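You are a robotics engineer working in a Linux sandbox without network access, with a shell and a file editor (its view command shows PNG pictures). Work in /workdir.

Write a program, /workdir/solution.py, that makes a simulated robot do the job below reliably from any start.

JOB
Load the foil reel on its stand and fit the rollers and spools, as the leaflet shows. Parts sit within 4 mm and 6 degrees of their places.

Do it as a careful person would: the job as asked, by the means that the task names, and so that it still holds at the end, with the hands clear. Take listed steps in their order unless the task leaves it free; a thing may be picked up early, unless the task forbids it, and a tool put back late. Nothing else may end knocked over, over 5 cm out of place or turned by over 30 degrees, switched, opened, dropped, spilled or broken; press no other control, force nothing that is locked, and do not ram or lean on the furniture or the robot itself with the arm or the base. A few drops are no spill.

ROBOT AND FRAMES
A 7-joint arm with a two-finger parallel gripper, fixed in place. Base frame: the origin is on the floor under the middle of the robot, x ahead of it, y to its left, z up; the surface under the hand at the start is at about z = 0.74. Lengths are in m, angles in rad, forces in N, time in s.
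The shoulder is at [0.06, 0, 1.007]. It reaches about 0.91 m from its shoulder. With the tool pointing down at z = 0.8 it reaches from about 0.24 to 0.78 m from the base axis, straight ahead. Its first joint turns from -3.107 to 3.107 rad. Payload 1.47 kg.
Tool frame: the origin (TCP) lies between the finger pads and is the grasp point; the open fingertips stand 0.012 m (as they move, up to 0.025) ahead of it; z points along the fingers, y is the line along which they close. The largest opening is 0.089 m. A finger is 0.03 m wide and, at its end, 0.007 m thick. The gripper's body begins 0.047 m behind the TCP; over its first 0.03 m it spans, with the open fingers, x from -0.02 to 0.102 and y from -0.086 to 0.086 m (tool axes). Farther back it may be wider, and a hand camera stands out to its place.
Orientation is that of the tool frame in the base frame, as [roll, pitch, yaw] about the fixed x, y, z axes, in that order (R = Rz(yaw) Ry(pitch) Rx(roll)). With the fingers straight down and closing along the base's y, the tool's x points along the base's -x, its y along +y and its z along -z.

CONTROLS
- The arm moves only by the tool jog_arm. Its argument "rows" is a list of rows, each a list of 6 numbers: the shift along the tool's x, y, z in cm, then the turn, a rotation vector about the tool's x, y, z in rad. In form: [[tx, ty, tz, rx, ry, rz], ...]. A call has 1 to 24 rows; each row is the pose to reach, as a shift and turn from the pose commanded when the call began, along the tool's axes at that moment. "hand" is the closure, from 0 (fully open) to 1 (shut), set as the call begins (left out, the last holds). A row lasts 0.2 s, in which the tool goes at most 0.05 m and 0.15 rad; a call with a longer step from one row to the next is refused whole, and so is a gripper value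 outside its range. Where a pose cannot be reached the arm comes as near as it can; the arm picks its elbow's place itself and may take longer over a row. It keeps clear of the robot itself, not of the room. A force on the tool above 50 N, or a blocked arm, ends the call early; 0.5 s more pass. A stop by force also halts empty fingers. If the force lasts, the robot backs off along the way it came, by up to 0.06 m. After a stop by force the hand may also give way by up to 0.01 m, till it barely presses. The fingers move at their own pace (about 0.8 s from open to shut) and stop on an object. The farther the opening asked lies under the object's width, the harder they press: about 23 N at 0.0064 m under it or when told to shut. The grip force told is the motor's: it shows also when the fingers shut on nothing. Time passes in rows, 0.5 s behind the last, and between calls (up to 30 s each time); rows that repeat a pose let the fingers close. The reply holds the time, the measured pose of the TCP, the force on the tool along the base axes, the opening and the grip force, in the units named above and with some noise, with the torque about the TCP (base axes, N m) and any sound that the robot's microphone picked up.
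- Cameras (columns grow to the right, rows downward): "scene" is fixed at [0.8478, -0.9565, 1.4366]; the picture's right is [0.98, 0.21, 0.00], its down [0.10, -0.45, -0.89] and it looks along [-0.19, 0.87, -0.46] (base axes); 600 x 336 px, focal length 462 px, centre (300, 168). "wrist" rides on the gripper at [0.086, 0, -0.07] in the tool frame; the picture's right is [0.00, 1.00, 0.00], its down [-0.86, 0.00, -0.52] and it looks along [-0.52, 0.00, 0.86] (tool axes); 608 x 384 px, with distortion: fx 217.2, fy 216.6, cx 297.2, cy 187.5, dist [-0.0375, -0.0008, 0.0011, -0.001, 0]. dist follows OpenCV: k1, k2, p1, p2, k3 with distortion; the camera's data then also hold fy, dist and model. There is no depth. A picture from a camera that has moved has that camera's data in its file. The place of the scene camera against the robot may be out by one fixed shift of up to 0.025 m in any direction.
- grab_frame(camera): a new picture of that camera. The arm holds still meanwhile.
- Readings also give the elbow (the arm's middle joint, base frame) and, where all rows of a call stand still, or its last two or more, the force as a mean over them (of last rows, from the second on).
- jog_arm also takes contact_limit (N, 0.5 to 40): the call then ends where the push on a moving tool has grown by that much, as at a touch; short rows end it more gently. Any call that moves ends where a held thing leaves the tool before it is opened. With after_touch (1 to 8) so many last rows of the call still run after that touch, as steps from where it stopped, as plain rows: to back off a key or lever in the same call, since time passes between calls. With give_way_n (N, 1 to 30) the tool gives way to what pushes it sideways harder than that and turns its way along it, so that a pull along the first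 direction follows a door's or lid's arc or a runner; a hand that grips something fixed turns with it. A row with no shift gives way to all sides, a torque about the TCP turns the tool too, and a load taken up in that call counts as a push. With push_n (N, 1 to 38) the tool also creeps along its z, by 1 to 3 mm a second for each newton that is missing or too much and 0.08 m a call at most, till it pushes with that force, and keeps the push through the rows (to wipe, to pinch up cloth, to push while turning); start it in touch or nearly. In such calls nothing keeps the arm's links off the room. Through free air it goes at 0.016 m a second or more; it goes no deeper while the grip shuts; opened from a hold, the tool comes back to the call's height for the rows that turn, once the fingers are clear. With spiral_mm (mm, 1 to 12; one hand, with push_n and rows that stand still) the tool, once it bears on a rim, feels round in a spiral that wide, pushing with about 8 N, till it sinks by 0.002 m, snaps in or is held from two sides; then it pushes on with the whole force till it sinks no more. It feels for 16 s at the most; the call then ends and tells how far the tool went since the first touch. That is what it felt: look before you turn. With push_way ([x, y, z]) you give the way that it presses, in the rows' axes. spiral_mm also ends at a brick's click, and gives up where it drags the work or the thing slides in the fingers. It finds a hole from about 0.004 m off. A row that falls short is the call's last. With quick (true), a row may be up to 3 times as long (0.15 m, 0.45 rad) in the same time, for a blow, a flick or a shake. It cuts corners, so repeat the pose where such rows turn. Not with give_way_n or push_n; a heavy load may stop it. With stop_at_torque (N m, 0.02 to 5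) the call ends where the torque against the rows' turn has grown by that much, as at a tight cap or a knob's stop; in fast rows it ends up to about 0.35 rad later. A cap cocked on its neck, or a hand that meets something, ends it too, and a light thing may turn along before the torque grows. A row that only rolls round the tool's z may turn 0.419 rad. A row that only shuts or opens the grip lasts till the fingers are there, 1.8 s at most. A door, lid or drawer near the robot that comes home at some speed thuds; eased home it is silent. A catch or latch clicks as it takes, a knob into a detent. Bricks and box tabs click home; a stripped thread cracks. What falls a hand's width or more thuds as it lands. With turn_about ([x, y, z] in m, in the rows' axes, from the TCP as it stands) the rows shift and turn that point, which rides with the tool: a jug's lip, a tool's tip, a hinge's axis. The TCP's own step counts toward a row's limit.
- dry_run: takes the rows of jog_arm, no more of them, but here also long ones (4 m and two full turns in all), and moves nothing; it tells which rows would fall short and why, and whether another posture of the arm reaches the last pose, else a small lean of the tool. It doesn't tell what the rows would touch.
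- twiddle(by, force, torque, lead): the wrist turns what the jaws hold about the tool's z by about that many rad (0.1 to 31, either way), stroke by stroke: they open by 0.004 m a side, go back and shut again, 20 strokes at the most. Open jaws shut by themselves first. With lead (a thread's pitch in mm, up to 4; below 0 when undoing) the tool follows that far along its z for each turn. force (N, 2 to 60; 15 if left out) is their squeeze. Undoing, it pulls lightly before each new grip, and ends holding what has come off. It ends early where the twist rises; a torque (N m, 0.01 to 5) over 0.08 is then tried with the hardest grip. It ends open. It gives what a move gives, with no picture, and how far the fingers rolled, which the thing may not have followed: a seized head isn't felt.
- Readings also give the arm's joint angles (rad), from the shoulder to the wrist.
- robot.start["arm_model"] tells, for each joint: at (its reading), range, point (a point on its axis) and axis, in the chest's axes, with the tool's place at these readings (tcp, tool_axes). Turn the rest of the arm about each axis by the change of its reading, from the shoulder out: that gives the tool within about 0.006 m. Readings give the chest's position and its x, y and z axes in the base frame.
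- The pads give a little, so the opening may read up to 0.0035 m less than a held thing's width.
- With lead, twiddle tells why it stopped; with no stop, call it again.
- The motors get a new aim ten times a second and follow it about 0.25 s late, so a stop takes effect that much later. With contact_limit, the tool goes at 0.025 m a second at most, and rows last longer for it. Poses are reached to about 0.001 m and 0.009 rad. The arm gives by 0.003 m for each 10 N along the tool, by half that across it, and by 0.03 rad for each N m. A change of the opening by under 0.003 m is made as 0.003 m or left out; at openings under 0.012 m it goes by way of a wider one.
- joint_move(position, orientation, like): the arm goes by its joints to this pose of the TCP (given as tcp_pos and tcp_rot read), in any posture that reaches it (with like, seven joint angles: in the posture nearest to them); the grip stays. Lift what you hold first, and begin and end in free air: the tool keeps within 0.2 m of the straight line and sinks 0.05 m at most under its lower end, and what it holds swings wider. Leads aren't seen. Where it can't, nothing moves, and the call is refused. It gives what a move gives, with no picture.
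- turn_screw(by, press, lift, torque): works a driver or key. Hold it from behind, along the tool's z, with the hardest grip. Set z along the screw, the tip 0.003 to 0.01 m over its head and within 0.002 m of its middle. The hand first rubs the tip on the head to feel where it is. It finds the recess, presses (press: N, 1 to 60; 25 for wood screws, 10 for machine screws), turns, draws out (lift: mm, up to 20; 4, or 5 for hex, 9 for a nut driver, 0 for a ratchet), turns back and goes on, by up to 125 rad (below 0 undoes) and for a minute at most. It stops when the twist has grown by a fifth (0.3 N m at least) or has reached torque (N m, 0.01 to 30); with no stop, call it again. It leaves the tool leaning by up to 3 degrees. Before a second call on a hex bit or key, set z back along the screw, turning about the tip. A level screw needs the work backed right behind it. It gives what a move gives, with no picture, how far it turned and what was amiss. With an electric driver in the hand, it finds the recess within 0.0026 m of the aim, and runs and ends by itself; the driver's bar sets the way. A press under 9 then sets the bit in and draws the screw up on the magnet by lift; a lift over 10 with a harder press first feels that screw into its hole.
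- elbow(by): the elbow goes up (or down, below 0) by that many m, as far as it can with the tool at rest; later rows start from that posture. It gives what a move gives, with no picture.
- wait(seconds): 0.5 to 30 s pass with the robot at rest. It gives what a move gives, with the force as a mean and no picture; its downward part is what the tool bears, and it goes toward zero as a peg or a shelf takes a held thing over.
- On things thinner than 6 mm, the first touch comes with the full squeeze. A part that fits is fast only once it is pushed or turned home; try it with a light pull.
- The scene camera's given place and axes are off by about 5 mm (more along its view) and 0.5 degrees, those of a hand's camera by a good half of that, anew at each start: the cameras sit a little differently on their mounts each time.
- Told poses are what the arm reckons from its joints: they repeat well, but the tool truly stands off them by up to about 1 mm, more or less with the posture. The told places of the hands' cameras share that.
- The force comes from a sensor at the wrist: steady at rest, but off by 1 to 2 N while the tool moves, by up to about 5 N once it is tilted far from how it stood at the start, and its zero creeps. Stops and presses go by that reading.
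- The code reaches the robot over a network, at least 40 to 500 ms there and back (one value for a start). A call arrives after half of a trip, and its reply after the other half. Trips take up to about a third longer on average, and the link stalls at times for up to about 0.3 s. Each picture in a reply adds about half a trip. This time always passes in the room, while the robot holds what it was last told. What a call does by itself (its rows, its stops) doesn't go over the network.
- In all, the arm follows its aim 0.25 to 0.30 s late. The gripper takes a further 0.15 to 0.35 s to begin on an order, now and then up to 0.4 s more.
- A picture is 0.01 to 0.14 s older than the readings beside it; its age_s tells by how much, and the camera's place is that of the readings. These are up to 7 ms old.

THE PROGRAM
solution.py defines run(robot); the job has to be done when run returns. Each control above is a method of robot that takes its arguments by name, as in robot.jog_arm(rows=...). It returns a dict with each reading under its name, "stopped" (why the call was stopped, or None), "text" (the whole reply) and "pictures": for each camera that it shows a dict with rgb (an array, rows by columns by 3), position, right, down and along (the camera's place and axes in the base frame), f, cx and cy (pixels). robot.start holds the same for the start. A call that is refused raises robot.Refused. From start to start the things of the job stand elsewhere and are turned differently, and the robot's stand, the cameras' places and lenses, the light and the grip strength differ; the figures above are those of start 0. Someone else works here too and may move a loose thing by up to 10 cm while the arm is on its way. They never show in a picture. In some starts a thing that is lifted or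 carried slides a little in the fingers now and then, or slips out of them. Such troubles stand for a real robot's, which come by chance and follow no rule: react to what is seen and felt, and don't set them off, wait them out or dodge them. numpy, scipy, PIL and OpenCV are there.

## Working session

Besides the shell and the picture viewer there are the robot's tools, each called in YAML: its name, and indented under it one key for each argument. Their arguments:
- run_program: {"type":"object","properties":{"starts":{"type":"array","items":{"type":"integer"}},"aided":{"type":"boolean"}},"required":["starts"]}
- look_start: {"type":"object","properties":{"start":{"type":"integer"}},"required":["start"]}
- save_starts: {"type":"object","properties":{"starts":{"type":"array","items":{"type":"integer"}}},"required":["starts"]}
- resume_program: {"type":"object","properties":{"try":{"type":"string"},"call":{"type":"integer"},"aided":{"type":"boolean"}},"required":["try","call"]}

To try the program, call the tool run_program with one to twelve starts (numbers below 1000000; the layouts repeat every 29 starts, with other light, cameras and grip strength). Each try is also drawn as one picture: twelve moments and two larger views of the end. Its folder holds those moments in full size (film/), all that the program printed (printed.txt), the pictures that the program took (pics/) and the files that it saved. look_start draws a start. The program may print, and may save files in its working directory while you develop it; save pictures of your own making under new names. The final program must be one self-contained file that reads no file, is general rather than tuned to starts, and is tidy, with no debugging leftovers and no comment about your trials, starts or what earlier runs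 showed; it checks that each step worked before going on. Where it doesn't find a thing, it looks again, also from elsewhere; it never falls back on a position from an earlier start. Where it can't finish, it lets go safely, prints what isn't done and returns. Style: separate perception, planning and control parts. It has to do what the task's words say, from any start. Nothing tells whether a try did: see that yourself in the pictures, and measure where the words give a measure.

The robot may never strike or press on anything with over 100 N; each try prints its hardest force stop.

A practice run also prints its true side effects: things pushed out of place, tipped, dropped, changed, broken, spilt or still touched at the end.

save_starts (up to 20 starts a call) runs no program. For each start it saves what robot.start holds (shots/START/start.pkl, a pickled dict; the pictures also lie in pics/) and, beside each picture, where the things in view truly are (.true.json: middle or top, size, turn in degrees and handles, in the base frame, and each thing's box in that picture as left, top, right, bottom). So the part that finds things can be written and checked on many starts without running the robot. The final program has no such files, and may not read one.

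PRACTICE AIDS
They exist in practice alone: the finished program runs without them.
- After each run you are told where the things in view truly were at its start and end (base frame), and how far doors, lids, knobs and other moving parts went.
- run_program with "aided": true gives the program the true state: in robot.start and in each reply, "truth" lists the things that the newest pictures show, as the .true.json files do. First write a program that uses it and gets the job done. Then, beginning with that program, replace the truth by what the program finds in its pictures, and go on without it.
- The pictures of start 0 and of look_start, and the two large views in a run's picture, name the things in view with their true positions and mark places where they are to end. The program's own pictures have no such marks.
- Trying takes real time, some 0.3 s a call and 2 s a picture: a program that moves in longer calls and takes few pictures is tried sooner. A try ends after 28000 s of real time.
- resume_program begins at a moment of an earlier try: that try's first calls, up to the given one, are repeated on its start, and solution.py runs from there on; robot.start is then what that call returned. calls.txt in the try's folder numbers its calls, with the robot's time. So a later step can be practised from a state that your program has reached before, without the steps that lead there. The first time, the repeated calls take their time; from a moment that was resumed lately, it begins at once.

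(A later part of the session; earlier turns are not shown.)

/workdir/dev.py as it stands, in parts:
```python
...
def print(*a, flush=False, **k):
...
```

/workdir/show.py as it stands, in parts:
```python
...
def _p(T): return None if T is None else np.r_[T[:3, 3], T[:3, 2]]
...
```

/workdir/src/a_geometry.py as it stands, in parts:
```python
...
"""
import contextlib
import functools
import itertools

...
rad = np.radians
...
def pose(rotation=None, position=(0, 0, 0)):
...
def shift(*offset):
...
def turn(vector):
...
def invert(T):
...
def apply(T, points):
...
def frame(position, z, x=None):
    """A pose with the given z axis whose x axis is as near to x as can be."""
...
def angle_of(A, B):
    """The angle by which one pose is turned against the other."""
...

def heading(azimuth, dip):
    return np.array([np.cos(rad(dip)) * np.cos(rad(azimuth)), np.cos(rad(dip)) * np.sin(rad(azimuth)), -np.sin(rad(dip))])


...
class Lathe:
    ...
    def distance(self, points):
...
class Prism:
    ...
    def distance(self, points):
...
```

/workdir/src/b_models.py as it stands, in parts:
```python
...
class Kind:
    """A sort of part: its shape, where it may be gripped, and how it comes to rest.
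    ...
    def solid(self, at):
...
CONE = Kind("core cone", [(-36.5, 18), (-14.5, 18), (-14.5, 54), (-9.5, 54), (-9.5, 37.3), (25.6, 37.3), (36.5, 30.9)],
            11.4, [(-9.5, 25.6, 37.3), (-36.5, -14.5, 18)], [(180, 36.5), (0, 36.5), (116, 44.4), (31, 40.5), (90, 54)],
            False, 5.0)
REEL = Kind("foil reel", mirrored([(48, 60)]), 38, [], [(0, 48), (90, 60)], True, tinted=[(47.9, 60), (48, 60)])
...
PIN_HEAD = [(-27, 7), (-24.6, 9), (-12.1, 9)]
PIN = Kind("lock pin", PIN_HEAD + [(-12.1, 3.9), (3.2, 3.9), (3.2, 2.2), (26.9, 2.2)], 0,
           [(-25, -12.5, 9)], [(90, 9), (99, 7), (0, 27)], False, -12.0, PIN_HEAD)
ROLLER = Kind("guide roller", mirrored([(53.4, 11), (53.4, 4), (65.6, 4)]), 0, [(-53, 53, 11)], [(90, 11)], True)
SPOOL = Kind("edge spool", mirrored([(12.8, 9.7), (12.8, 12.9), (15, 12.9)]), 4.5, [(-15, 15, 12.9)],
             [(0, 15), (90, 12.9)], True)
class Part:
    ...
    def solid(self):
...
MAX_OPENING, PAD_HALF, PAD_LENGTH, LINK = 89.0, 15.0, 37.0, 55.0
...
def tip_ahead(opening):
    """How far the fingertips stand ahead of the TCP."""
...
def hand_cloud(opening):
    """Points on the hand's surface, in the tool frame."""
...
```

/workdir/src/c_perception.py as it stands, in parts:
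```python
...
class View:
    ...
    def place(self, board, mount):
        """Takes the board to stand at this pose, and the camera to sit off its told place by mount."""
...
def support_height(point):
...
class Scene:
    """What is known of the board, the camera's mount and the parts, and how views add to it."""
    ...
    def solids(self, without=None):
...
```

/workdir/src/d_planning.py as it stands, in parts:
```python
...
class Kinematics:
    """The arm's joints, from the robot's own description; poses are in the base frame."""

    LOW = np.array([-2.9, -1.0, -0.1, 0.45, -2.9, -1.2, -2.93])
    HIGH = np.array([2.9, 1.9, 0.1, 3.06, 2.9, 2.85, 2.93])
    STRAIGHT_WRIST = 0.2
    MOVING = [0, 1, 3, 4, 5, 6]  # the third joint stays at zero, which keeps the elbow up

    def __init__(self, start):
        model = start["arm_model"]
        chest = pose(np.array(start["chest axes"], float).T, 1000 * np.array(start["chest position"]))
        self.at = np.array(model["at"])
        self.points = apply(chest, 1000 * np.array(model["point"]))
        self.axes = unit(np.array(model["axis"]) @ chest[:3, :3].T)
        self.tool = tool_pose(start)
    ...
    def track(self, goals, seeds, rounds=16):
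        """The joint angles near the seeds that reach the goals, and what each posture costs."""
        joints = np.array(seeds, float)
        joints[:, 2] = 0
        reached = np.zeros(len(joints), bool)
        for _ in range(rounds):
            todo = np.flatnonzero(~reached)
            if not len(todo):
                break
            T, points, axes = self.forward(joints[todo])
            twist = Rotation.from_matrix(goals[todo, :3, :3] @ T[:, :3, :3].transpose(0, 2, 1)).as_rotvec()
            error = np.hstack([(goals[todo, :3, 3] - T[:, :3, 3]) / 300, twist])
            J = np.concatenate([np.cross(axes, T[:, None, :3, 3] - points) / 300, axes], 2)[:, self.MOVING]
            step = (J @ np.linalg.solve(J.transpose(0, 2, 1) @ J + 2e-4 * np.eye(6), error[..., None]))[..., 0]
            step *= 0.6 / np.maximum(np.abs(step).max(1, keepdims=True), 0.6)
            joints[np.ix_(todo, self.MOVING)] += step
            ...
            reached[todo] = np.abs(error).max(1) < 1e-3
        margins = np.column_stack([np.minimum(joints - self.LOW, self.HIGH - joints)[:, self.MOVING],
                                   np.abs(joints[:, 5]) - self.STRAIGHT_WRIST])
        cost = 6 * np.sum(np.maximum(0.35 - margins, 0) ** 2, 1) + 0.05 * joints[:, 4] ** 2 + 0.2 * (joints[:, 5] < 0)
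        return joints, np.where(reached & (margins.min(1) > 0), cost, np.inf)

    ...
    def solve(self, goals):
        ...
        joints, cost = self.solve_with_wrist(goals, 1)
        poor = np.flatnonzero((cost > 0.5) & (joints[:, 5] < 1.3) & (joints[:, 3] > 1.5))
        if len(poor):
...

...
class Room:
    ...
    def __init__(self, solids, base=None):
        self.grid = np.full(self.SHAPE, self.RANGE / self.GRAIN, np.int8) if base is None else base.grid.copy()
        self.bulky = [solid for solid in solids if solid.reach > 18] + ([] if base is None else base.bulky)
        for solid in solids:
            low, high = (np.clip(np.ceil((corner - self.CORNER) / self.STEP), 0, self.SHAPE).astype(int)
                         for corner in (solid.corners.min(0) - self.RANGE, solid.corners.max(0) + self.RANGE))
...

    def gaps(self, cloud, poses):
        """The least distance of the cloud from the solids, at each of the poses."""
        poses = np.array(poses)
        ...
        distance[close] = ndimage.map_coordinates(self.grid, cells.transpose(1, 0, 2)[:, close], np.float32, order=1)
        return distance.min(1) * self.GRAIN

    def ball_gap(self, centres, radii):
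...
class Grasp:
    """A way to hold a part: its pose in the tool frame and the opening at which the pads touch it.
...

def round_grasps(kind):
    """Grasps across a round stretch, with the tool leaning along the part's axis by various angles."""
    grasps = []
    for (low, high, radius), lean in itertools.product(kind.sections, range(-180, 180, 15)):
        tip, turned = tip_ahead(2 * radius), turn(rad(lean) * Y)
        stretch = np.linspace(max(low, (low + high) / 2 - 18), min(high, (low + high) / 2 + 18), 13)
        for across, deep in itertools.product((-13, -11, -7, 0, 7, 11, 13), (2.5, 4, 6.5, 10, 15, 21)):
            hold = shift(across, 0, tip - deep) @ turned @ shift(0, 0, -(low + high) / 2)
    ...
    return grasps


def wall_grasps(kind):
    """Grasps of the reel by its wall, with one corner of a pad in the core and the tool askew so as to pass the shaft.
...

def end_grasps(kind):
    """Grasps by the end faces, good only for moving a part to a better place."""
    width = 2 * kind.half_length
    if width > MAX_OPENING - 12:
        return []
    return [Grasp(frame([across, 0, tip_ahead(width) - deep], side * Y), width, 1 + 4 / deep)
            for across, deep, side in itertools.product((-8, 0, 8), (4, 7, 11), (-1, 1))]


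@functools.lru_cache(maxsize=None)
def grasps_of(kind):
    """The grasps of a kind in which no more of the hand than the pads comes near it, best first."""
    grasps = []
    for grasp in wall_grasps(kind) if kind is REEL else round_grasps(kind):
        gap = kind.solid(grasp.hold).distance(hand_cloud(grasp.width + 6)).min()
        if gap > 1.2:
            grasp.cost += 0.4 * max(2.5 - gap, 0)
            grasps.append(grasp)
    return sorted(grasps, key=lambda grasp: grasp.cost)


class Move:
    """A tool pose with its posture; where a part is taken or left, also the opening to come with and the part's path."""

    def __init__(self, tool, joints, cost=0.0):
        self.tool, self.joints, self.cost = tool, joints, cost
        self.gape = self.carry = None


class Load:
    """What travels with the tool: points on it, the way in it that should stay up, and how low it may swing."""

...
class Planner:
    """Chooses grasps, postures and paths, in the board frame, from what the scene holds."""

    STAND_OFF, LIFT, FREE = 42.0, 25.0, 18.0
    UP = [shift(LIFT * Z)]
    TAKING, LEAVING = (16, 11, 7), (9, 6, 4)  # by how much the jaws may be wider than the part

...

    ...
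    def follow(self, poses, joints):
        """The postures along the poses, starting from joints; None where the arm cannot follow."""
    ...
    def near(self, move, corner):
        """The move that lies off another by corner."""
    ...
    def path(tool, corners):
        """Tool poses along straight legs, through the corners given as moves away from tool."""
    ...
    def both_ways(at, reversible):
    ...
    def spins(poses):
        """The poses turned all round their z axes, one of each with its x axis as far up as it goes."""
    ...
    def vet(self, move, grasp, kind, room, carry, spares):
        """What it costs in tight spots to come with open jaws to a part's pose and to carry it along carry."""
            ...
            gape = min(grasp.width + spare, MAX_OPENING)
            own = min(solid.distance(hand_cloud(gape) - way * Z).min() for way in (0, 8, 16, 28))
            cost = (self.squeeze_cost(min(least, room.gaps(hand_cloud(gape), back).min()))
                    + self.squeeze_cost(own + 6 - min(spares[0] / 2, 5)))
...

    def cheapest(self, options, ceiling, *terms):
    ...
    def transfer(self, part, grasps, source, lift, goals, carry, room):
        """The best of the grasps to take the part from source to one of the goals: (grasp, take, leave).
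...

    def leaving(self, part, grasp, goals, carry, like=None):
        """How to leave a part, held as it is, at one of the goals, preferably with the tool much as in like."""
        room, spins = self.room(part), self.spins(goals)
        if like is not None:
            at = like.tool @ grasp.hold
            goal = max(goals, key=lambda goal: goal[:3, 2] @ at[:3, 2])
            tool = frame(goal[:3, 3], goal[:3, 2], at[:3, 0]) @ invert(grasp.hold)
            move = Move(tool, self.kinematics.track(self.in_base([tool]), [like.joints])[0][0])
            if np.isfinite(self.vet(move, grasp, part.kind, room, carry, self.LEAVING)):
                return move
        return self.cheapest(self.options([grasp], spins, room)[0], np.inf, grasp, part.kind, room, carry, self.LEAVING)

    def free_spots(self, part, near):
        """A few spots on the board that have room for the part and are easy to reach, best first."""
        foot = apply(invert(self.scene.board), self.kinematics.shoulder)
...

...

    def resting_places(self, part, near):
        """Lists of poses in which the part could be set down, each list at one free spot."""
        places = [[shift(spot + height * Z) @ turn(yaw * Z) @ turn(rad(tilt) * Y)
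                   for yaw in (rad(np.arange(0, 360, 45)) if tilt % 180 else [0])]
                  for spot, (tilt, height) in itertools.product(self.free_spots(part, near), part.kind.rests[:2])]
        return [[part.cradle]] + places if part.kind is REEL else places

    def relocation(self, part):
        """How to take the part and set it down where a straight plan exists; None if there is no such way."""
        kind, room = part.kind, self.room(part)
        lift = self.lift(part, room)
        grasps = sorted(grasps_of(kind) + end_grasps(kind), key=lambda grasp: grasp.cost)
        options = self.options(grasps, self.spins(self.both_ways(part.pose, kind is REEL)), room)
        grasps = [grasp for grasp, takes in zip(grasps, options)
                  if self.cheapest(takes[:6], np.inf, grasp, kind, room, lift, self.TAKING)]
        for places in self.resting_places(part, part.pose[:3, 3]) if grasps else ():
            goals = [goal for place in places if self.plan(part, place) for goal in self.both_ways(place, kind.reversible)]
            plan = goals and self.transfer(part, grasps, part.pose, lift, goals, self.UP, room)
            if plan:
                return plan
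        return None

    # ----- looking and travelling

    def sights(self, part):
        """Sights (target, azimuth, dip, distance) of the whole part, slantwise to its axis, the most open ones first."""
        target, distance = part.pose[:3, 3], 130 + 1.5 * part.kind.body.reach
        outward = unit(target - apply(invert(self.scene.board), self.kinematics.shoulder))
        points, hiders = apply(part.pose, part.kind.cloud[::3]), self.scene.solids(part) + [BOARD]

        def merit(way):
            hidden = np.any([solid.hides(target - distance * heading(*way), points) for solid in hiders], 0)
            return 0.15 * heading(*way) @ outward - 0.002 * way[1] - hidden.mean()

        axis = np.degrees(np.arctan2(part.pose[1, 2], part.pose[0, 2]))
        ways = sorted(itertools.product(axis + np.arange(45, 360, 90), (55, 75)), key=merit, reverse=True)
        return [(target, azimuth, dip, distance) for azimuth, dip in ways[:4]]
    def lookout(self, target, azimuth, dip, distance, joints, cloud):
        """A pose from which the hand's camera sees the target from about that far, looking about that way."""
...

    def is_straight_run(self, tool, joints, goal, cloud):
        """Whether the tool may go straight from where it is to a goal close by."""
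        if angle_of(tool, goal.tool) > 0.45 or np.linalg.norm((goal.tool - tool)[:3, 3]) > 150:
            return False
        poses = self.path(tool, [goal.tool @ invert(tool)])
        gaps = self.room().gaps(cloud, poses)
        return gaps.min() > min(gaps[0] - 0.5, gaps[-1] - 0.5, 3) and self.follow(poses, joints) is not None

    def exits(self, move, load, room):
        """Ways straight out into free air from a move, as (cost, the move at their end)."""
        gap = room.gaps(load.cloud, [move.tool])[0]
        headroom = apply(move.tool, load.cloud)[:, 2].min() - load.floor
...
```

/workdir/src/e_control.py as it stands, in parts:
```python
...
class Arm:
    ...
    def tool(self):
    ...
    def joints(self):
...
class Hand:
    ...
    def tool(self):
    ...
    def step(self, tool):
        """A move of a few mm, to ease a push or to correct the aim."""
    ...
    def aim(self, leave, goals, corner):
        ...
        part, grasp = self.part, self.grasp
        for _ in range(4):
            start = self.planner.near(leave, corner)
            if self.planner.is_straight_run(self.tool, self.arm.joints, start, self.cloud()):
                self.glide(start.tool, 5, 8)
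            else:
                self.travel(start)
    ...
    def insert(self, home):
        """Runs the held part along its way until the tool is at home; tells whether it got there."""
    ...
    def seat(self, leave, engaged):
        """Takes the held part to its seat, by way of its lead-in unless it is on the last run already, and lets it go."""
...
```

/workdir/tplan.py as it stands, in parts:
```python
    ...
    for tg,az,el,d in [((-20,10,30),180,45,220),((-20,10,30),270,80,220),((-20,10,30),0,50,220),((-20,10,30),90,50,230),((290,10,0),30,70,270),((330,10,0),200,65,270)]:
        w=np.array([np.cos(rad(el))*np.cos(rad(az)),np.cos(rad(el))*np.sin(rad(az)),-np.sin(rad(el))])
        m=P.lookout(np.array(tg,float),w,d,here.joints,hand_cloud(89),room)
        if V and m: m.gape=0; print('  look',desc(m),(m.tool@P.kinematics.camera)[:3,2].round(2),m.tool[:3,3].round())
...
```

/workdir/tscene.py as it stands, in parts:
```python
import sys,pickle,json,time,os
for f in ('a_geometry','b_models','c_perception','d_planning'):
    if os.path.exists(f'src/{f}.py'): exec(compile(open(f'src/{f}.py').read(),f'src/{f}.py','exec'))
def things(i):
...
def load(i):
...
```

```bash
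cd /workdir; cp -r src src_v2; python - <<'E'
import re
def sub(path, old, new, n=1):
    s=open(path).read(); assert s.count(old)>=1, (path, old); assert n!=1 or s.count(old)==1, (path, old, s.count(old)); open(path,'w').write(s.replace(old,new))
A,B,C,D,E_,F=[f'src/{x}.py' for x in ('a_geometry','b_models','c_perception','d_planning','e_control','f_job')]
sub(A,"import contextlib\n","import contextlib\nimport copy\n")
# soft wrist singularity
sub(D,"""    STRAIGHT_WRIST = 0.2
""","")
sub(D,"""        margins = np.column_stack([np.minimum(joints - self.LOW, self.HIGH - joints)[:, self.MOVING],
                                   np.abs(joints[:, 5]) - self.STRAIGHT_WRIST])
        cost = 6 * np.sum(np.maximum(0.35 - margins, 0) ** 2, 1) + 0.05 * joints[:, 4] ** 2 + 0.2 * (joints[:, 5] < 0)
""","""        margins = np.minimum(joints - self.LOW, self.HIGH - joints)[:, self.MOVING]
        straightness = np.maximum(0.55 - np.abs(joints[:, 5]), 0)  # a straight wrist cannot turn every way
        cost = (6 * np.sum(np.maximum(0.35 - margins, 0) ** 2, 1) + 8 * straightness ** 2
                + 0.05 * joints[:, 4] ** 2 + 0.2 * (joints[:, 5] < 0))
""")
sub(D,"poor = np.flatnonzero((cost > 0.5) & (joints[:, 5] < 1.3) & (joints[:, 3] > 1.5))","poor = np.flatnonzero((cost > 0.5) & (joints[:, 5] < 1.3) & (joints[:, 3] > self.LOW[3]))")
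# room slack
sub(D,"""        self.bulky = [solid for solid in solids if solid.reach > 18] + ([] if base is None else base.bulky)
""","""        self.bulky = [solid for solid in solids if solid.reach > 18] + ([] if base is None else base.bulky)
        self.slack = 0.0
""")
sub(D,"""    def gaps(self, cloud, poses):
""","""    def eased(self, slack):
        \"\"\"The same room with every gap taken to be wider, for moves that may graze things.\"\"\"
        room = copy.copy(self)
        room.slack = slack
        return room

    def gaps(self, cloud, poses):
""")
sub(D,"return distance.min(1) * self.GRAIN\n","return distance.min(1) * self.GRAIN + self.slack\n")
sub(D,"for way in (0, 8, 16, 28))\n","for way in (0, 8, 16, 28)) + room.slack\n")
# grasps
sub(D,'''def round_grasps(kind):
    """Grasps across a round stretch, with the tool leaning along the part's axis by various angles."""
    grasps = []
    for (low, high, radius), lean in itertools.product(kind.sections, range(-180, 180, 15)):''','''def round_grasps(kind, sections):
    """Grasps across a round stretch, with the tool leaning along the part's axis by various angles."""
    grasps = []
    for (low, high, radius), lean in itertools.product(sections, range(-180, 180, 15)):''')
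sub(D,"(2.5, 4, 6.5, 10, 15, 21)","(1.5, 2.5, 4, 6.5, 10, 15, 21)")
s=open(D).read()
a=s.index("def end_grasps(kind):"); b=s.index("class Move:")
s=s[:a]+'''def end_grasps(kind):
    """Grasps by the end faces and, for a stubby part, from rim to rim across its diagonal."""
    slants = [(0, 0)]
    if kind is SPOOL:
        diagonal = np.arctan2(kind.radius, kind.half_length)
        slants += itertools.product((diagonal - 0.25, diagonal, diagonal + 0.25), rad(np.arange(0, 360, 15)))
    grasps = []
    for slant, lean in slants:
        width = 2 * (kind.half_length * np.cos(slant) + kind.radius * np.sin(slant))
        for across, deep, side in itertools.product((-8, 0, 8), (4, 7, 11), (1,) if slant else (-1, 1)):
            hold = shift(across, 0, tip_ahead(min(width, MAX_OPENING)) - deep) @ turn(lean * Y) @ turn((slant - side * np.pi / 2) * X)
            grasps.append(Grasp(hold, width, 1 + 4 / deep + 1.5 * (slant > 0)))
    return [grasp for grasp in grasps if grasp.width < MAX_OPENING - 12]


@functools.lru_cache(maxsize=None)
def grasps_of(kind, for_seating=True):
    """The grasps of a kind in which no more of the hand than the pads comes near it, best first.

    Those that are not for seating it include some that are only good for moving it to a better place.
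    """
    grasps = wall_grasps(kind) if kind is REEL else round_grasps(kind, kind.sections)
    if not for_seating:
        grasps += end_grasps(kind) + round_grasps(kind, PIN_SHANK if kind is PIN else [])
    gaps = [kind.solid(grasp.hold).distance(hand_cloud(grasp.width + 6)).min() for grasp in grasps]
    for grasp, gap in zip(grasps, gaps):
        grasp.cost += 0.4 * max(2.5 - gap, 0)
    return sorted((grasp for grasp, gap in zip(grasps, gaps) if gap > 1.4), key=lambda grasp: grasp.cost)


'''+s[b:]
open(D,'w').write(s)
sub(D,"grasps = sorted(grasps_of(kind) + end_grasps(kind), key=lambda grasp: grasp.cost)","grasps = grasps_of(kind, False)")
sub(B,"PIN = Kind(","PIN_SHANK = [(-9, 2, 3.9), (8, 18, 2.2), (17, 25, 2.2)]\nPIN = Kind(")
sub(D,"TAKING, LEAVING = (16, 11, 7), (9, 6, 4)","TAKING, LEAVING = (16, 11, 7, 4), (9, 6, 4)")
sub('tplan.py',"""        w=np.array([np.cos(rad(el))*np.cos(rad(az)),np.cos(rad(el))*np.sin(rad(az)),-np.sin(rad(el))])
        m=P.lookout(np.array(tg,float),w,d,here.joints,hand_cloud(89),room)""","        m=P.lookout(np.array(tg,float),az,el,d,here.joints,hand_cloud(89))")
E
cat > t6.py <<'E'
from show import *
def desc(m): 
    z=m.tool[:3,2]; x=m.tool[:3,0]
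    return f"z{z.round(2).tolist()} x{x.round(1).tolist()} q{m.joints[[1,3,4,5,6]].round(2).tolist()} c{m.cost:.1f} g{m.gape:.0f}"
for a in sys.argv[1:]:
    i,k=map(int,a.split(':'))
    st,ts,th=load(i); sc=Scene(); sc.board=ts.board; sc.parts=ts.parts
    for p in sc.parts[:k]: p.pose=p.seat
    P=Planner(Kinematics(st),sc); p=sc.parts[k]
    for f in (P.plan,P.relocation):
        t=time.time(); r=f(p)
        print(a,f.__name__,f'{time.time()-t:.1f}s', 'NONE' if r is None else f'G{r[0].cost:.1f} w{r[0].width:.1f} {r[0].hold[:3,3].round().tolist()}{r[0].hold[:3,2].round(1).tolist()} | {desc(r[1])} | {desc(r[2])}',flush=True)
E
export OMP_NUM_THREADS=1 OPENBLAS_NUM_THREADS=1; python t6.py 6:5 10:5 12:5 > /tmp/a.txt & python t6.py 27:5 28:5 24:8 9:5; wait; cat /tmp/a.txt
```

```text
27:5 plan 1.5s G2.3 w18.0 [-11.0, 0.0, 28.0][-1.0, 0.0, 0.3] | z[-0.31, 0.17, -0.94] x[-0.3, -1.0, -0.1] q[1.03, 1.02, 0.3, 1.31, 2.17] c1.2 g25 | z[-0.97, -0.0, -0.26] x[-0.3, -0.0, 1.0] q[1.11, 0.99, 0.96, 1.98, -2.32] c1.2 g27
27:5 relocation 6.9s G2.3 w18.0 [11.0, 0.0, 28.0][1.0, 0.0, 0.3] | z[-0.31, 0.17, -0.94] x[0.3, 1.0, 0.1] q[1.03, 1.02, 0.3, 1.31, -0.97] c1.1 g25 | z[-0.26, 0.0, -0.97] x[-1.0, 0.0, 0.3] q[0.66, 1.64, 0.26, 1.01, -2.31] c0.0 g27
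28:5 plan 1.2s G2.5 w18.0 [-9.0, 0.0, 33.0][-0.9, 0.0, 0.5] | z[0.35, 0.28, -0.9] x[-0.6, 0.8, 0.0] q[1.36, 0.55, -0.16, 0.78, -1.21] c2.3 g22 | z[-0.81, 0.3, -0.5] x[-0.5, 0.2, 0.9] q[0.91, 1.19, 1.01, 1.49, -2.13] c1.5 g27
28:5 relocation 2.3s G2.5 w18.0 [9.0, 0.0, 33.0][0.9, 0.0, 0.5] | z[0.35, 0.28, -0.9] x[0.6, -0.8, -0.0] q[1.37, 0.54, -0.16, 0.79, 1.93] c2.3 g22 | z[-0.5, 0.0, -0.87] x[-0.9, 0.0, 0.5] q[1.14, 0.82, 0.42, 1.5, -2.28] c0.3 g27
24:8 plan 0.9s NONE
24:8 relocation 3.0s G3.5 w38.3 [-8.0, 0.0, 20.0][0.6, 0.6, 0.6] | z[0.53, 0.46, -0.71] x[0.5, 0.5, 0.7] q[1.45, 0.62, -0.04, 0.28, 0.05] c1.3 g45 | z[-0.41, 0.58, -0.71] x[-0.4, 0.6, 0.7] q[0.83, 1.5, 1.02, 0.96, -2.08] c0.2 g47
9:5 plan 0.8s G1.5 w18.0 [-6.0, 0.0, 33.0][0.3, 0.0, 1.0] | z[-0.13, 0.9, -0.41] x[-0.1, 0.4, 0.9] q[1.27, 0.93, 1.36, 1.13, -2.1] c1.1 g34 | z[-0.26, 0.0, -0.97] x[1.0, 0.0, -0.3] q[0.52, 1.56, 0.25, 1.19, 1.01] c0.7 g27
9:5 relocation 4.2s G2.0 w18.0 [11.0, 0.0, 27.0][1.0, 0.0, 0.3] | z[0.15, 0.13, -0.98] x[-0.2, 1.0, 0.1] q[1.2, 0.78, 0.01, 0.96, -1.09] c0.5 g29 | z[-0.26, 0.0, -0.97] x[-1.0, 0.0, 0.3] q[0.74, 1.5, 0.21, 1.1, -2.47] c0.1 g27
6:5 plan 1.6s NONE
6:5 relocation 3.7s NONE
10:5 plan 0.6s NONE
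10:5 relocation 7.6s G1.9 w4.4 [-28.0, 0.0, 22.0][1.0, 0.0, 0.0] | z[0.03, 0.47, -0.88] x[-0.6, 0.7, 0.3] q[1.17, 0.88, 0.45, 0.75, -1.71] c0.8 g11 | z[0.0, 0.0, -1.0] x[0.0, 1.0, 0.0] q[0.86, 1.31, -0.0, 0.97, -0.37] c0.0 g13
12:5 plan 0.4s NONE
12:5 relocation 0.8s NONE
```

```bash
cd /workdir; cat > ed.py <<'E'
def sub(path, old, new, n=1):
    s=open(path).read(); assert s.count(old)>=1, (path, old); assert n!=1 or s.count(old)==1, (path, old, s.count(old)); open(path,'w').write(s.replace(old,new))
def between_(path, a, b, new):
    s=open(path).read(); assert s.count(a)==1,(path,a,s.count(a)); i=s.index(a); j=len(s) if b is None else s.index(b,i+1); open(path,'w').write(s[:i]+new+s[j:])
A,B,C,D,E_,F=[f'src/{x}.py' for x in ('a_geometry','b_models','c_perception','d_planning','e_control','f_job')]
E
python - <<'E'
from ed import *
between_(D,"    def leaving(self","    def free_spots",'''    def leaving(self, part, grasp, goals, carry, like=None):
        """How to leave a part, held as it is, at one of the goals, preferably with the tool much as in like."""
        room = self.room(part).eased(1.4)
        if like is not None:
            at = like.tool @ grasp.hold
            goal = max(goals, key=lambda goal: goal[:3, 2] @ at[:3, 2])
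            move = self.near(like, frame(goal[:3, 3], goal[:3, 2], at[:3, 0]) @ invert(at))
            move.gape, move.carry = like.gape, carry
            if is_close(move.tool, like.tool, 2, 3) or np.isfinite(self.vet(move, grasp, part.kind, room, carry, self.LEAVING)):
                return move
        options = self.options([grasp], self.spins(goals), room)[0]
        return self.cheapest(options, np.inf, grasp, part.kind, room, carry, self.LEAVING)

''')
sub(A,"def heading(",'''def is_close(A, B, distance, degrees):
    return np.linalg.norm((A - B)[:3, 3]) < distance and angle_of(A, B) < rad(degrees)


def heading(''')
between_(D,"    def is_straight_run(","    def exits(",'''    def is_straight_run(self, tool, joints, goal, cloud):
        """Whether the tool may go straight from where it is to a goal close by."""
        if is_close(tool, goal.tool, 6, 5):
            return True
        if not is_close(tool, goal.tool, 150, 25):
            return False
        poses = self.path(tool, [goal.tool @ invert(tool)])
        gaps = self.room().gaps(cloud, poses)
        return gaps.min() > min(gaps[0] - 0.5, gaps[-1] - 0.5, 3) and self.follow(poses, joints) is not None

''')
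between_(D,"    def resting_places(","    # ----- looking and",'''    def resting_places(self, part, near):
        """Lists of poses in which the part could be set down: its cradle if that is free, then lists at one free spot each."""
        places = [[shift(spot + height * Z) @ turn(yaw * Z) @ turn(rad(tilt) * Y)
                   for yaw in (rad(np.arange(0, 360, 45)) if tilt % 180 else [0])]
                  for (tilt, height), spot in itertools.product(part.kind.rests[:2], self.free_spots(part, near))]
        if part.kind in (CONE, REEL, ROLLER):
            others = [other.solid() for other in self.scene.parts if other is not part and other.pose is not None]
            if all(solid.distance(apply(part.cradle, part.kind.cloud)).min() > 8 for solid in others):
                places.insert(0, [part.cradle])
        return places

    def relocation(self, part):
        """How to take the part and set it down where an easy straight plan exists; None if there is no such way."""
        kind, room = part.kind, self.room(part)
        lift, grasps = self.lift(part, room), grasps_of(kind, False)
        options = self.options(grasps, self.spins(self.both_ways(part.pose, kind is REEL)), room)
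        grasps = [grasp for grasp, takes in zip(grasps, options)
                  if self.cheapest(takes[:6], np.inf, grasp, kind, room, lift, self.TAKING)]
        plans = []
        for places in self.resting_places(part, part.pose[:3, 3]) if grasps else ():
            places = [place for place in places if np.abs(apply(place, kind.cloud).mean(0) - part.pose[:3, 3]).max() > 15]
            for _ in range(min(len(places), 3)):
                goals = [goal for place in places for goal in self.both_ways(place, kind.reversible)]
                plan = self.transfer(part, grasps, part.pose, lift, goals, self.UP, room)
                if plan is None:
                    break
                at = plan[2].tool @ plan[0].hold
                onward = self.plan(part, at)
                if onward:
                    plans.append((sum(step.cost for step in plan + onward), plan))
                    if sum(step.cost for step in onward) < self.EASY:
                        return min(plans, key=lambda entry: entry[0])[1]
                places.remove(max(places, key=lambda place: abs(place[:3, 2] @ at[:3, 2]) + 0.1 * place[:3, 2] @ at[:3, 2]))
        return min(plans, key=lambda entry: entry[0])[1] if plans else None

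''')
sub(D,"places.remove(max(places, key=lambda place: abs(place[:3, 2] @ at[:3, 2]) + 0.1 * place[:3, 2] @ at[:3, 2]))",
"places = [place for place in places if place[:3, 2] @ at[:3, 2] < 0.99\n                          and (place[:3, 2] @ at[:3, 2] > -0.99 or not kind.reversible)]")
sub(D,"""            for _ in range(min(len(places), 3)):
                goals = [goal for place in places for goal in self.both_ways(place, kind.reversible)]
                plan = self.transfer(part, grasps, part.pose, lift, goals, self.UP, room)
                if plan is None:
""","""            for _ in range(4):
                goals = [goal for place in places for goal in self.both_ways(place, kind.reversible)]
                plan = goals and self.transfer(part, grasps, part.pose, lift, goals, self.UP, room)
                if not plan:
""")
sub(D,"    UP = [shift(LIFT * Z)]\n","    EASY = 5.0  # the cost up to which a plan has room for the usual errors\n    UP = [shift(LIFT * Z)]\n")
E
cat > tmc.py <<'E'
from show import *
# tmc.py seed count part...   random dropped poses
seed,count=int(sys.argv[1]),int(sys.argv[2]); rng=np.random.default_rng(seed); bad=[]
def desc(m): return f"z{m.tool[:3,2].round(1).tolist()} c{m.cost:.1f}"
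for k in map(int,sys.argv[3:]):
  for n in range(count):
    i=int(rng.integers(29)); st,ts,th=load(i); sc=Scene(); sc.board=ts.board; sc.parts=ts.parts
    for p in sc.parts[:k]: p.pose=p.seat
    p=sc.parts[k]; src=(p.pose if p.pose is not None else p.seat)[:3,3]; dst=p.seat[:3,3]+(120*X if p.threaded else 0)
    for _ in range(1000):
        tilt,h=p.kind.rests[n%len(p.kind.rests)]
        xy=(src+rng.random()*(dst-src)+rng.normal(size=3)*60)*[1,1,0]
        if abs(xy[0])>425 or abs(xy[1])>165: continue
        at=shift(xy+(support_height(xy)+h)*Z)@turn(rng.uniform(0,6.283)*Z)@turn(rad(tilt)*Y)
        pts=apply(at,p.kind.cloud)
        if min(s.distance(pts).min() for s in sc.solids(p) if s.reach>3)>-0.3: break
    p.pose=at; P=Planner(Kinematics(st),sc); t=time.time()
    r=P.plan(p); how='direct'
    if r is None: r=P.relocation(p); how='reloc'
    s=f'{p.kind.name[-6:]}{k} L{i} tilt{tilt} at{at[:3,3].round().astype(int).tolist()} z{at[:3,2].round(1).tolist()} {time.time()-t:.0f}s '
    if r is None: s+='NONE'; pickle.dump((i,k,at),open(f'/tmp/bad_{seed}_{k}_{n}.pkl','wb')); s+=f' bad_{seed}_{k}_{n}'
    else:
        s+=f'{how} G{r[0].cost:.1f} w{r[0].width:.0f} {desc(r[1])} | {desc(r[2])}'
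        if how=='reloc': s+=f' -> {_p(r[2].tool@r[0].hold).round(1).tolist()}'
    print(s,flush=True)
E
export OMP_NUM_THREADS=1 OPENBLAS_NUM_THREADS=1; timeout 560 python tmc.py 1 20 1 3 > /tmp/a.txt & timeout 560 python tmc.py 2 14 0 2 4; wait; cat /tmp/a.txt
```

```text
e disc0 L24 tilt90 at[-64, 77, 42] z[-0.5, -0.8, 0.0] 4s NONE bad_2_0_0
e disc0 L7 tilt0 at[-30, -23, 16] z[0.0, 0.0, 1.0] 1s direct G2.4 w60 z[0.7, 0.2, -0.7] c2.3 | z[-0.7, 0.2, -0.7] c0.8
e disc0 L9 tilt90 at[-67, 16, 42] z[0.9, -0.5, 0.0] 1s direct G2.1 w60 z[-0.7, 0.2, -0.7] c1.5 | z[-0.7, -0.0, -0.7] c1.1
e disc0 L10 tilt0 at[51, 103, 16] z[0.0, 0.0, 1.0] 1s direct G2.5 w60 z[-0.8, 0.3, -0.5] c1.3 | z[-0.5, 0.3, -0.8] c1.0
e disc0 L17 tilt90 at[-256, 5, 30] z[-1.0, 0.3, 0.0] 1s direct G1.3 w60 z[0.1, 0.5, -0.9] c0.8 | z[0.0, -0.0, -1.0] c0.7
e disc0 L14 tilt0 at[62, 67, 16] z[0.0, 0.0, 1.0] 1s direct G2.4 w60 z[-0.9, 0.1, -0.5] c1.5 | z[-0.5, 0.0, -0.9] c1.0
e disc0 L3 tilt90 at[-153, 11, 30] z[-0.8, -0.6, 0.0] 1s direct G2.1 w60 z[-0.1, 0.1, -1.0] c1.9 | z[-0.0, 0.0, -1.0] c0.2
e disc0 L22 tilt0 at[-171, -42, 4] z[0.0, 0.0, 1.0] 1s direct G2.5 w60 z[0.7, 0.5, -0.5] c1.4 | z[-0.5, 0.0, -0.9] c0.8
e disc0 L15 tilt90 at[-61, 102, 42] z[-0.9, -0.5, 0.0] 2s NONE bad_2_0_8
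e disc0 L14 tilt0 at[-53, -17, 16] z[0.0, 0.0, 1.0] 1s direct G2.6 w60 z[-0.7, -0.0, -0.7] c1.9 | z[-0.7, 0.1, -0.7] c0.5
e disc0 L2 tilt90 at[-14, -61, 42] z[-0.7, 0.7, 0.0] 1s direct G1.3 w60 z[0.0, 0.0, -1.0] c0.2 | z[0.0, -0.0, -1.0] c0.7
e disc0 L0 tilt0 at[-221, -63, 4] z[0.0, 0.0, 1.0] 1s direct G2.5 w60 z[-0.7, 0.5, -0.5] c1.6 | z[-0.5, 0.3, -0.8] c1.0
e disc0 L8 tilt90 at[-126, -91, 42] z[0.4, 0.9, 0.0] 1s direct G1.3 w60 z[0.5, -0.2, -0.9] c0.2 | z[-0.0, 0.0, -1.0] c0.7
e disc0 L1 tilt0 at[-33, 69, 16] z[0.0, 0.0, 1.0] 1s direct G2.6 w60 z[-0.1, 0.7, -0.7] c2.5 | z[-0.7, 0.4, -0.6] c0.8
l reel2 L18 tilt0 at[-2, -8, 60] z[0.0, 0.0, 1.0] 0s direct G0.2 w26 z[-0.4, -0.6, -0.7] c6.2 | z[-0.7, 0.7, -0.1] c3.1
l reel2 L5 tilt90 at[-317, 149, 60] z[1.0, -0.2, 0.0] 0s direct G1.1 w26 z[-0.5, 0.9, 0.0] c1.4 | z[-0.6, 0.8, 0.2] c2.1
l reel2 L1 tilt0 at[195, 44, 48] z[0.0, 0.0, 1.0] 0s direct G0.2 w26 z[-0.7, 0.3, -0.7] c6.3 | z[-0.7, 0.7, -0.1] c3.2
l reel2 L10 tilt90 at[-180, 156, 60] z[0.2, 1.0, 0.0] 0s direct G0.2 w26 z[0.9, 0.5, -0.1] c1.2 | z[-0.7, 0.7, -0.1] c2.9
l reel2 L7 tilt0 at[172, 88, 48] z[0.0, 0.0, 1.0] 0s direct G0.2 w26 z[-0.7, 0.3, -0.7] c6.3 | z[-0.7, 0.7, -0.1] c3.1
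l reel2 L16 tilt90 at[41, 44, 72] z[-1.0, 0.2, 0.0] 0s direct G0.2 w26 z[-0.5, 0.9, 0.1] c1.1 | z[-0.7, 0.7, -0.1] c2.8
l reel2 L9 tilt0 at[-198, 77, 48] z[0.0, 0.0, 1.0] 1s direct G0.2 w26 z[0.7, 0.1, -0.7] c6.3 | z[-0.7, 0.7, -0.1] c3.1
l reel2 L14 tilt90 at[-115, -27, 72] z[1.0, 0.0, 0.0] 1s direct G0.2 w26 z[-0.7, 0.7, 0.1] c1.2 | z[-0.7, 0.7, -0.1] c2.7
l reel2 L6 tilt0 at[63, -101, 60] z[0.0, 0.0, 1.0] 1s direct G0.2 w26 z[-0.6, -0.4, -0.7] c6.2 | z[-0.7, 0.7, -0.1] c3.1
l reel2 L21 tilt90 at[261, 31, 60] z[0.7, 0.8, 0.0] 1s direct G1.1 w26 z[1.0, -0.0, -0.2] c1.6 | z[-0.6, 0.8, 0.2] c2.1
l reel2 L22 tilt0 at[-202, 74, 48] z[0.0, 0.0, 1.0] 0s direct G0.2 w26 z[0.7, 0.0, -0.7] c6.3 | z[-0.7, 0.7, -0.1] c3.1
l reel2 L16 tilt90 at[-377, 149, 60] z[1.0, 0.2, 0.0] 1s direct G1.1 w26 z[-0.7, 0.6, -0.4] c2.7 | z[-0.6, 0.8, 0.2] c2.2
l reel2 L26 tilt0 at[-201, 81, 48] z[0.0, 0.0, 1.0] 1s direct G0.2 w26 z[0.7, 0.1, -0.7] c6.3 | z[-0.7, 0.7, -0.1] c3.1
l reel2 L7 tilt90 at[-214, 162, 60] z[0.4, -0.9, 0.0] 1s direct G0.2 w26 z[0.4, 0.9, 0.1] c1.2 | z[-0.7, 0.7, -0.1] c2.8
collar4 L15 tilt90 at[88, 22, 31] z[-1.0, -0.3, 0.0] 1s direct G0.0 w38 z[-0.1, 0.3, -0.9] c0.5 | z[-0.0, 0.0, -1.0] c1.2
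collar4 L28 tilt0 at[233, -37, 8] z[0.0, 0.0, 1.0] 5s direct G1.9 w38 z[-0.5, 0.7, -0.5] c0.9 | z[-0.5, 0.0, -0.9] c1.0
collar4 L22 tilt90 at[155, -19, 19] z[-0.5, 0.9, 0.0] 1s direct G0.0 w38 z[0.0, 0.0, -1.0] c0.0 | z[-0.0, 0.0, -1.0] c1.2
collar4 L7 tilt0 at[233, 38, 8] z[0.0, 0.0, 1.0] 2s direct G1.9 w38 z[-0.6, 0.6, -0.5] c0.9 | z[-0.5, 0.2, -0.9] c1.1
collar4 L0 tilt90 at[154, 14, 19] z[1.0, 0.0, 0.0] 1s direct G0.0 w38 z[0.0, -0.0, -1.0] c0.0 | z[0.0, -0.0, -1.0] c1.2
collar4 L3 tilt0 at[224, -43, 8] z[0.0, 0.0, 1.0] 2s direct G1.4 w38 z[-0.0, 0.0, -1.0] c0.2 | z[-1.0, -0.0, -0.0] c0.7
collar4 L6 tilt90 at[295, -37, 19] z[-0.0, 1.0, 0.0] 1s direct G0.0 w38 z[0.0, 0.0, -1.0] c0.0 | z[-0.0, 0.0, -1.0] c1.2
collar4 L27 tilt0 at[231, -161, 8] z[0.0, 0.0, 1.0] 8s direct G1.6 w38 z[-0.2, -0.2, -1.0] c1.1 | z[-1.0, -0.0, -0.3] c0.8
collar4 L28 tilt90 at[111, -99, 19] z[-0.6, 0.8, 0.0] 1s direct G0.0 w38 z[-0.1, -0.1, -1.0] c0.3 | z[0.0, 0.0, -1.0] c1.2
collar4 L16 tilt0 at[191, -139, 8] z[0.0, 0.0, 1.0] 3s direct G1.9 w38 z[0.3, -0.8, -0.5] c0.9 | z[-0.5, 0.2, -0.9] c1.1
collar4 L17 tilt90 at[261, -6, 19] z[0.7, -0.7, 0.0] 2s direct G0.0 w38 z[0.1, 0.1, -1.0] c0.1 | z[0.0, -0.0, -1.0] c1.2
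collar4 L4 tilt0 at[167, 55, 8] z[0.0, 0.0, 1.0] 6s direct G1.9 w38 z[-0.7, 0.5, -0.5] c0.9 | z[-0.5, 0.0, -0.9] c1.0
collar4 L2 tilt90 at[129, 64, 19] z[-0.4, -0.9, 0.0] 1s direct G0.0 w38 z[-0.3, 0.1, -0.9] c0.5 | z[0.0, -0.0, -1.0] c1.2
collar4 L8 tilt0 at[239, -59, 8] z[0.0, 0.0, 1.0] 2s direct G1.9 w38 z[-0.6, 0.6, -0.5] c0.9 | z[-0.5, 0.2, -0.9] c1.1
e cone1 L13 tilt180 at[38, 100, 48] z[0.0, -0.0, -1.0] 6s NONE bad_1_1_0
e cone1 L14 tilt0 at[-198, 25, 36] z[0.0, 0.0, 1.0] 1s direct G1.4 w75 z[0.2, 0.7, -0.7] c1.3 | z[-0.7, 0.1, -0.7] c0.3
e cone1 L1 tilt116 at[-235, -5, 44] z[-0.9, 0.3, -0.4] 1s direct G1.1 w75 z[0.5, 0.2, -0.8] c0.8 | z[0.0, 0.2, -1.0] c0.2
e cone1 L8 tilt31 at[-17, 41, 52] z[-0.4, -0.4, 0.9] 1s direct G1.8 w75 z[-0.4, 0.8, -0.4] c2.5 | z[-0.5, 0.3, -0.8] c0.2
e cone1 L28 tilt90 at[-229, 123, 54] z[-0.7, -0.7, 0.0] 0s direct G1.3 w75 z[-0.1, 0.1, -1.0] c0.1 | z[0.0, 0.0, -1.0] c0.0
e cone1 L3 tilt180 at[-6, 89, 48] z[0.0, -0.0, -1.0] 0s NONE bad_1_1_5
e cone1 L11 tilt0 at[-189, 113, 36] z[0.0, 0.0, 1.0] 1s direct G1.4 w75 z[0.4, 0.6, -0.7] c2.1 | z[-0.7, 0.1, -0.7] c0.3
e cone1 L18 tilt116 at[-247, 4, 44] z[0.8, -0.4, -0.4] 0s direct G1.3 w75 z[-0.5, 0.1, -0.9] c0.2 | z[0.0, -0.0, -1.0] c0.0Traceback (most recent call last):
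  File "/workdir/tmc.py", line 24, in <module>
    if how=='reloc': s+=f' -> {_p(r[2].tool@r[0].hold).round(1).tolist()}'
                               ^^
NameError: name '_p' is not defined. Did you mean: 'np'?
```

```bash
cd /workdir; sed -i 's/^def desc(m): return f"z{m.tool\[:3,2\].round(1).tolist()} c{m.cost:.1f}"/from show import _p\n&/' tmc.py; export OMP_NUM_THREADS=1 OPENBLAS_NUM_THREADS=1; timeout 570 python tmc.py 1 20 1 3 > /tmp/a.txt & timeout 570 python tmc.py 2 12 5 6 7 8 9 > /tmp/b.txt; wait; cat /tmp/a.txt /tmp/b.txt | awk '{ if ($0 ~ /direct/) {n++; if (0) print} else print } END {print n, "direct"}' | cut -c1-200; grep direct /tmp/a.txt /tmp/b.txt | python -c "
import sys,re
for l in sys.stdin:
    c=sum(map(float,re.findall(r' [Gc](\d+\.\d)',l)))
    if c>5.5: print(round(c,1),l[11:].strip())"
```

```text
e cone1 L13 tilt180 at[38, 100, 48] z[0.0, -0.0, -1.0] 6s NONE bad_1_1_0
e cone1 L3 tilt180 at[-6, 89, 48] z[0.0, -0.0, -1.0] 0s NONE bad_1_1_5
e cone1 L18 tilt31 at[-5, 128, 52] z[0.5, 0.0, 0.9] 3s reloc G0.6 w75 z[-0.5, -0.0, -0.9] c0.2 | z[-0.0, 0.0, -1.0] c0.0 -> [240.0, -0.0, 36.5, 0.0, 0.0, 1.0]
e cone1 L18 tilt180 at[78, 70, 48] z[-0.0, -0.0, -1.0] 3s reloc G1.8 w36 z[-0.5, 0.8, -0.0] c1.7 | z[0.0, -0.0, -1.0] c0.0 -> [-215.5, 70.2, 54.0, 1.0, -0.0, 0.0]
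e cone1 L10 tilt180 at[36, 98, 48] z[-0.0, -0.0, -1.0] 0s NONE bad_1_1_15
e cone3 L11 tilt0 at[249, 136, 36] z[0.0, 0.0, 1.0] 3s reloc G1.1 w75 z[-0.2, 0.4, -0.9] c0.6 | z[0.9, 0.0, -0.5] c0.5 -> [350.6, -85.0, 54.0, -1.0, 0.0, 0.0]
e cone3 L9 tilt31 at[86, 22, 52] z[0.5, -0.2, 0.9] 4s reloc G1.1 w75 z[-0.2, -0.2, -1.0] c0.1 | z[0.9, 0.0, -0.5] c0.5 -> [350.6, -85.0, 54.0, -1.0, 0.0, 0.0]
e cone3 L18 tilt0 at[157, -22, 36] z[0.0, 0.0, 1.0] 5s reloc G1.1 w75 z[-0.2, -0.4, -0.9] c0.6 | z[0.9, 0.0, -0.5] c0.5 -> [350.6, -85.0, 54.0, -1.0, 0.0, 0.0]
e cone3 L25 tilt31 at[90, -16, 52] z[0.5, -0.1, 0.9] 5s reloc G1.1 w75 z[-0.0, 0.0, -1.0] c0.0 | z[0.9, 0.0, -0.5] c0.5 -> [350.6, -85.0, 54.0, -1.0, 0.0, 0.0]
e cone3 L3 tilt0 at[157, 148, 36] z[0.0, 0.0, 1.0] 3s reloc G1.1 w75 z[-0.5, -0.1, -0.9] c0.6 | z[0.9, 0.0, -0.5] c0.5 -> [350.6, -85.0, 54.0, -1.0, 0.0, 0.0]
e cone3 L14 tilt31 at[218, 24, 40] z[-0.1, -0.5, 0.9] 3s reloc G1.1 w75 z[0.0, 0.0, -1.0] c0.0 | z[0.9, 0.0, -0.5] c0.5 -> [350.6, -85.0, 54.0, -1.0, 0.0, 0.0]
e cone3 L0 tilt0 at[299, -31, 36] z[0.0, 0.0, 1.0] 5s reloc G1.1 w75 z[0.4, -0.3, -0.9] c0.6 | z[0.9, 0.0, -0.5] c0.5 -> [350.6, -85.0, 54.0, -1.0, 0.0, 0.0]
e cone3 L7 tilt31 at[264, -5, 40] z[-0.2, -0.5, 0.9] 3s reloc G1.1 w75 z[0.0, 0.0, -1.0] c0.0 | z[0.9, 0.0, -0.5] c0.5 -> [350.6, -85.0, 54.0, -1.0, 0.0, 0.0]
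ck pin5 L7 tilt0 at[73, 87, 39] z[0.0, 0.0, 1.0] 14s reloc G2.7 w4 z[-0.8, 0.5, -0.3] c0.5 | z[-0.3, -0.0, -1.0] c0.4 -> [180.0, 20.0, 9.0, 1.0, -0.0, 0.0]
ck pin5 L20 tilt99 at[33, 112, 19] z[-0.3, -0.9, -0.2] 3s NONE bad_2_5_4
ck pin5 L25 tilt0 at[247, 139, 27] z[0.0, 0.0, 1.0] 20s reloc G1.7 w4 z[-0.4, 0.3, -0.9] c0.6 | z[-0.6, 0.6, -0.5] c1.1 -> [180.0, 20.0, 9.0, 0.7, -0.7, 0.0]
ck pin5 L14 tilt90 at[138, 93, 9] z[0.6, -0.8, 0.0] 8s reloc G0.4 w4 z[-0.0, -0.0, -1.0] c0.8 | z[-0.0, -0.0, -1.0] c0.8 -> [180.0, 20.0, 9.0, 0.7, -0.7, 0.0]
ck pin5 L14 tilt0 at[27, 108, 39] z[0.0, 0.0, 1.0] 3s NONE bad_2_5_8
ck pin5 L4 tilt0 at[82, 102, 39] z[0.0, 0.0, 1.0] 15s reloc G1.7 w4 z[-0.5, 0.0, -0.9] c0.6 | z[-0.6, 0.6, -0.5] c1.1 -> [180.0, 20.0, 9.0, 0.7, -0.7, 0.0]
roller6 L24 tilt90 at[-11, 81, 23] z[-1.0, -0.3, 0.0] 1s NONE bad_2_6_8
roller7 L28 tilt90 at[-12, 49, 23] z[-0.8, 0.6, 0.0] 0s NONE bad_2_7_1
 spool9 L14 tilt90 at[183, -128, 13] z[-1.0, 0.3, 0.0] 3s reloc G1.6 w30 z[-0.0, 0.0, -1.0] c0.2 | z[-0.0, 0.0, -1.0] c0.0 -> [180.0, 0.0, 12.9, -0.7, -0.7, -0.0]
78 direct
5.6 spool8 L22 tilt90 at[201, 80, 13] z[0.6, -0.8, 0.0] 0s direct G2.0 w26 z[0.2, -0.2, -1.0] c1.6 | z[0.8, 0.5, -0.3] c2.0
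6.1 spool8 L9 tilt90 at[142, 18, 13] z[-0.5, -0.9, 0.0] 1s direct G3.0 w26 z[0.3, 0.1, -1.0] c1.4 | z[-0.8, 0.5, -0.3] c1.7
5.7 spool8 L4 tilt90 at[289, -58, 13] z[0.9, 0.3, 0.0] 0s direct G2.0 w26 z[-0.2, -0.1, -1.0] c1.6 | z[-0.8, 0.5, -0.3] c2.1
```

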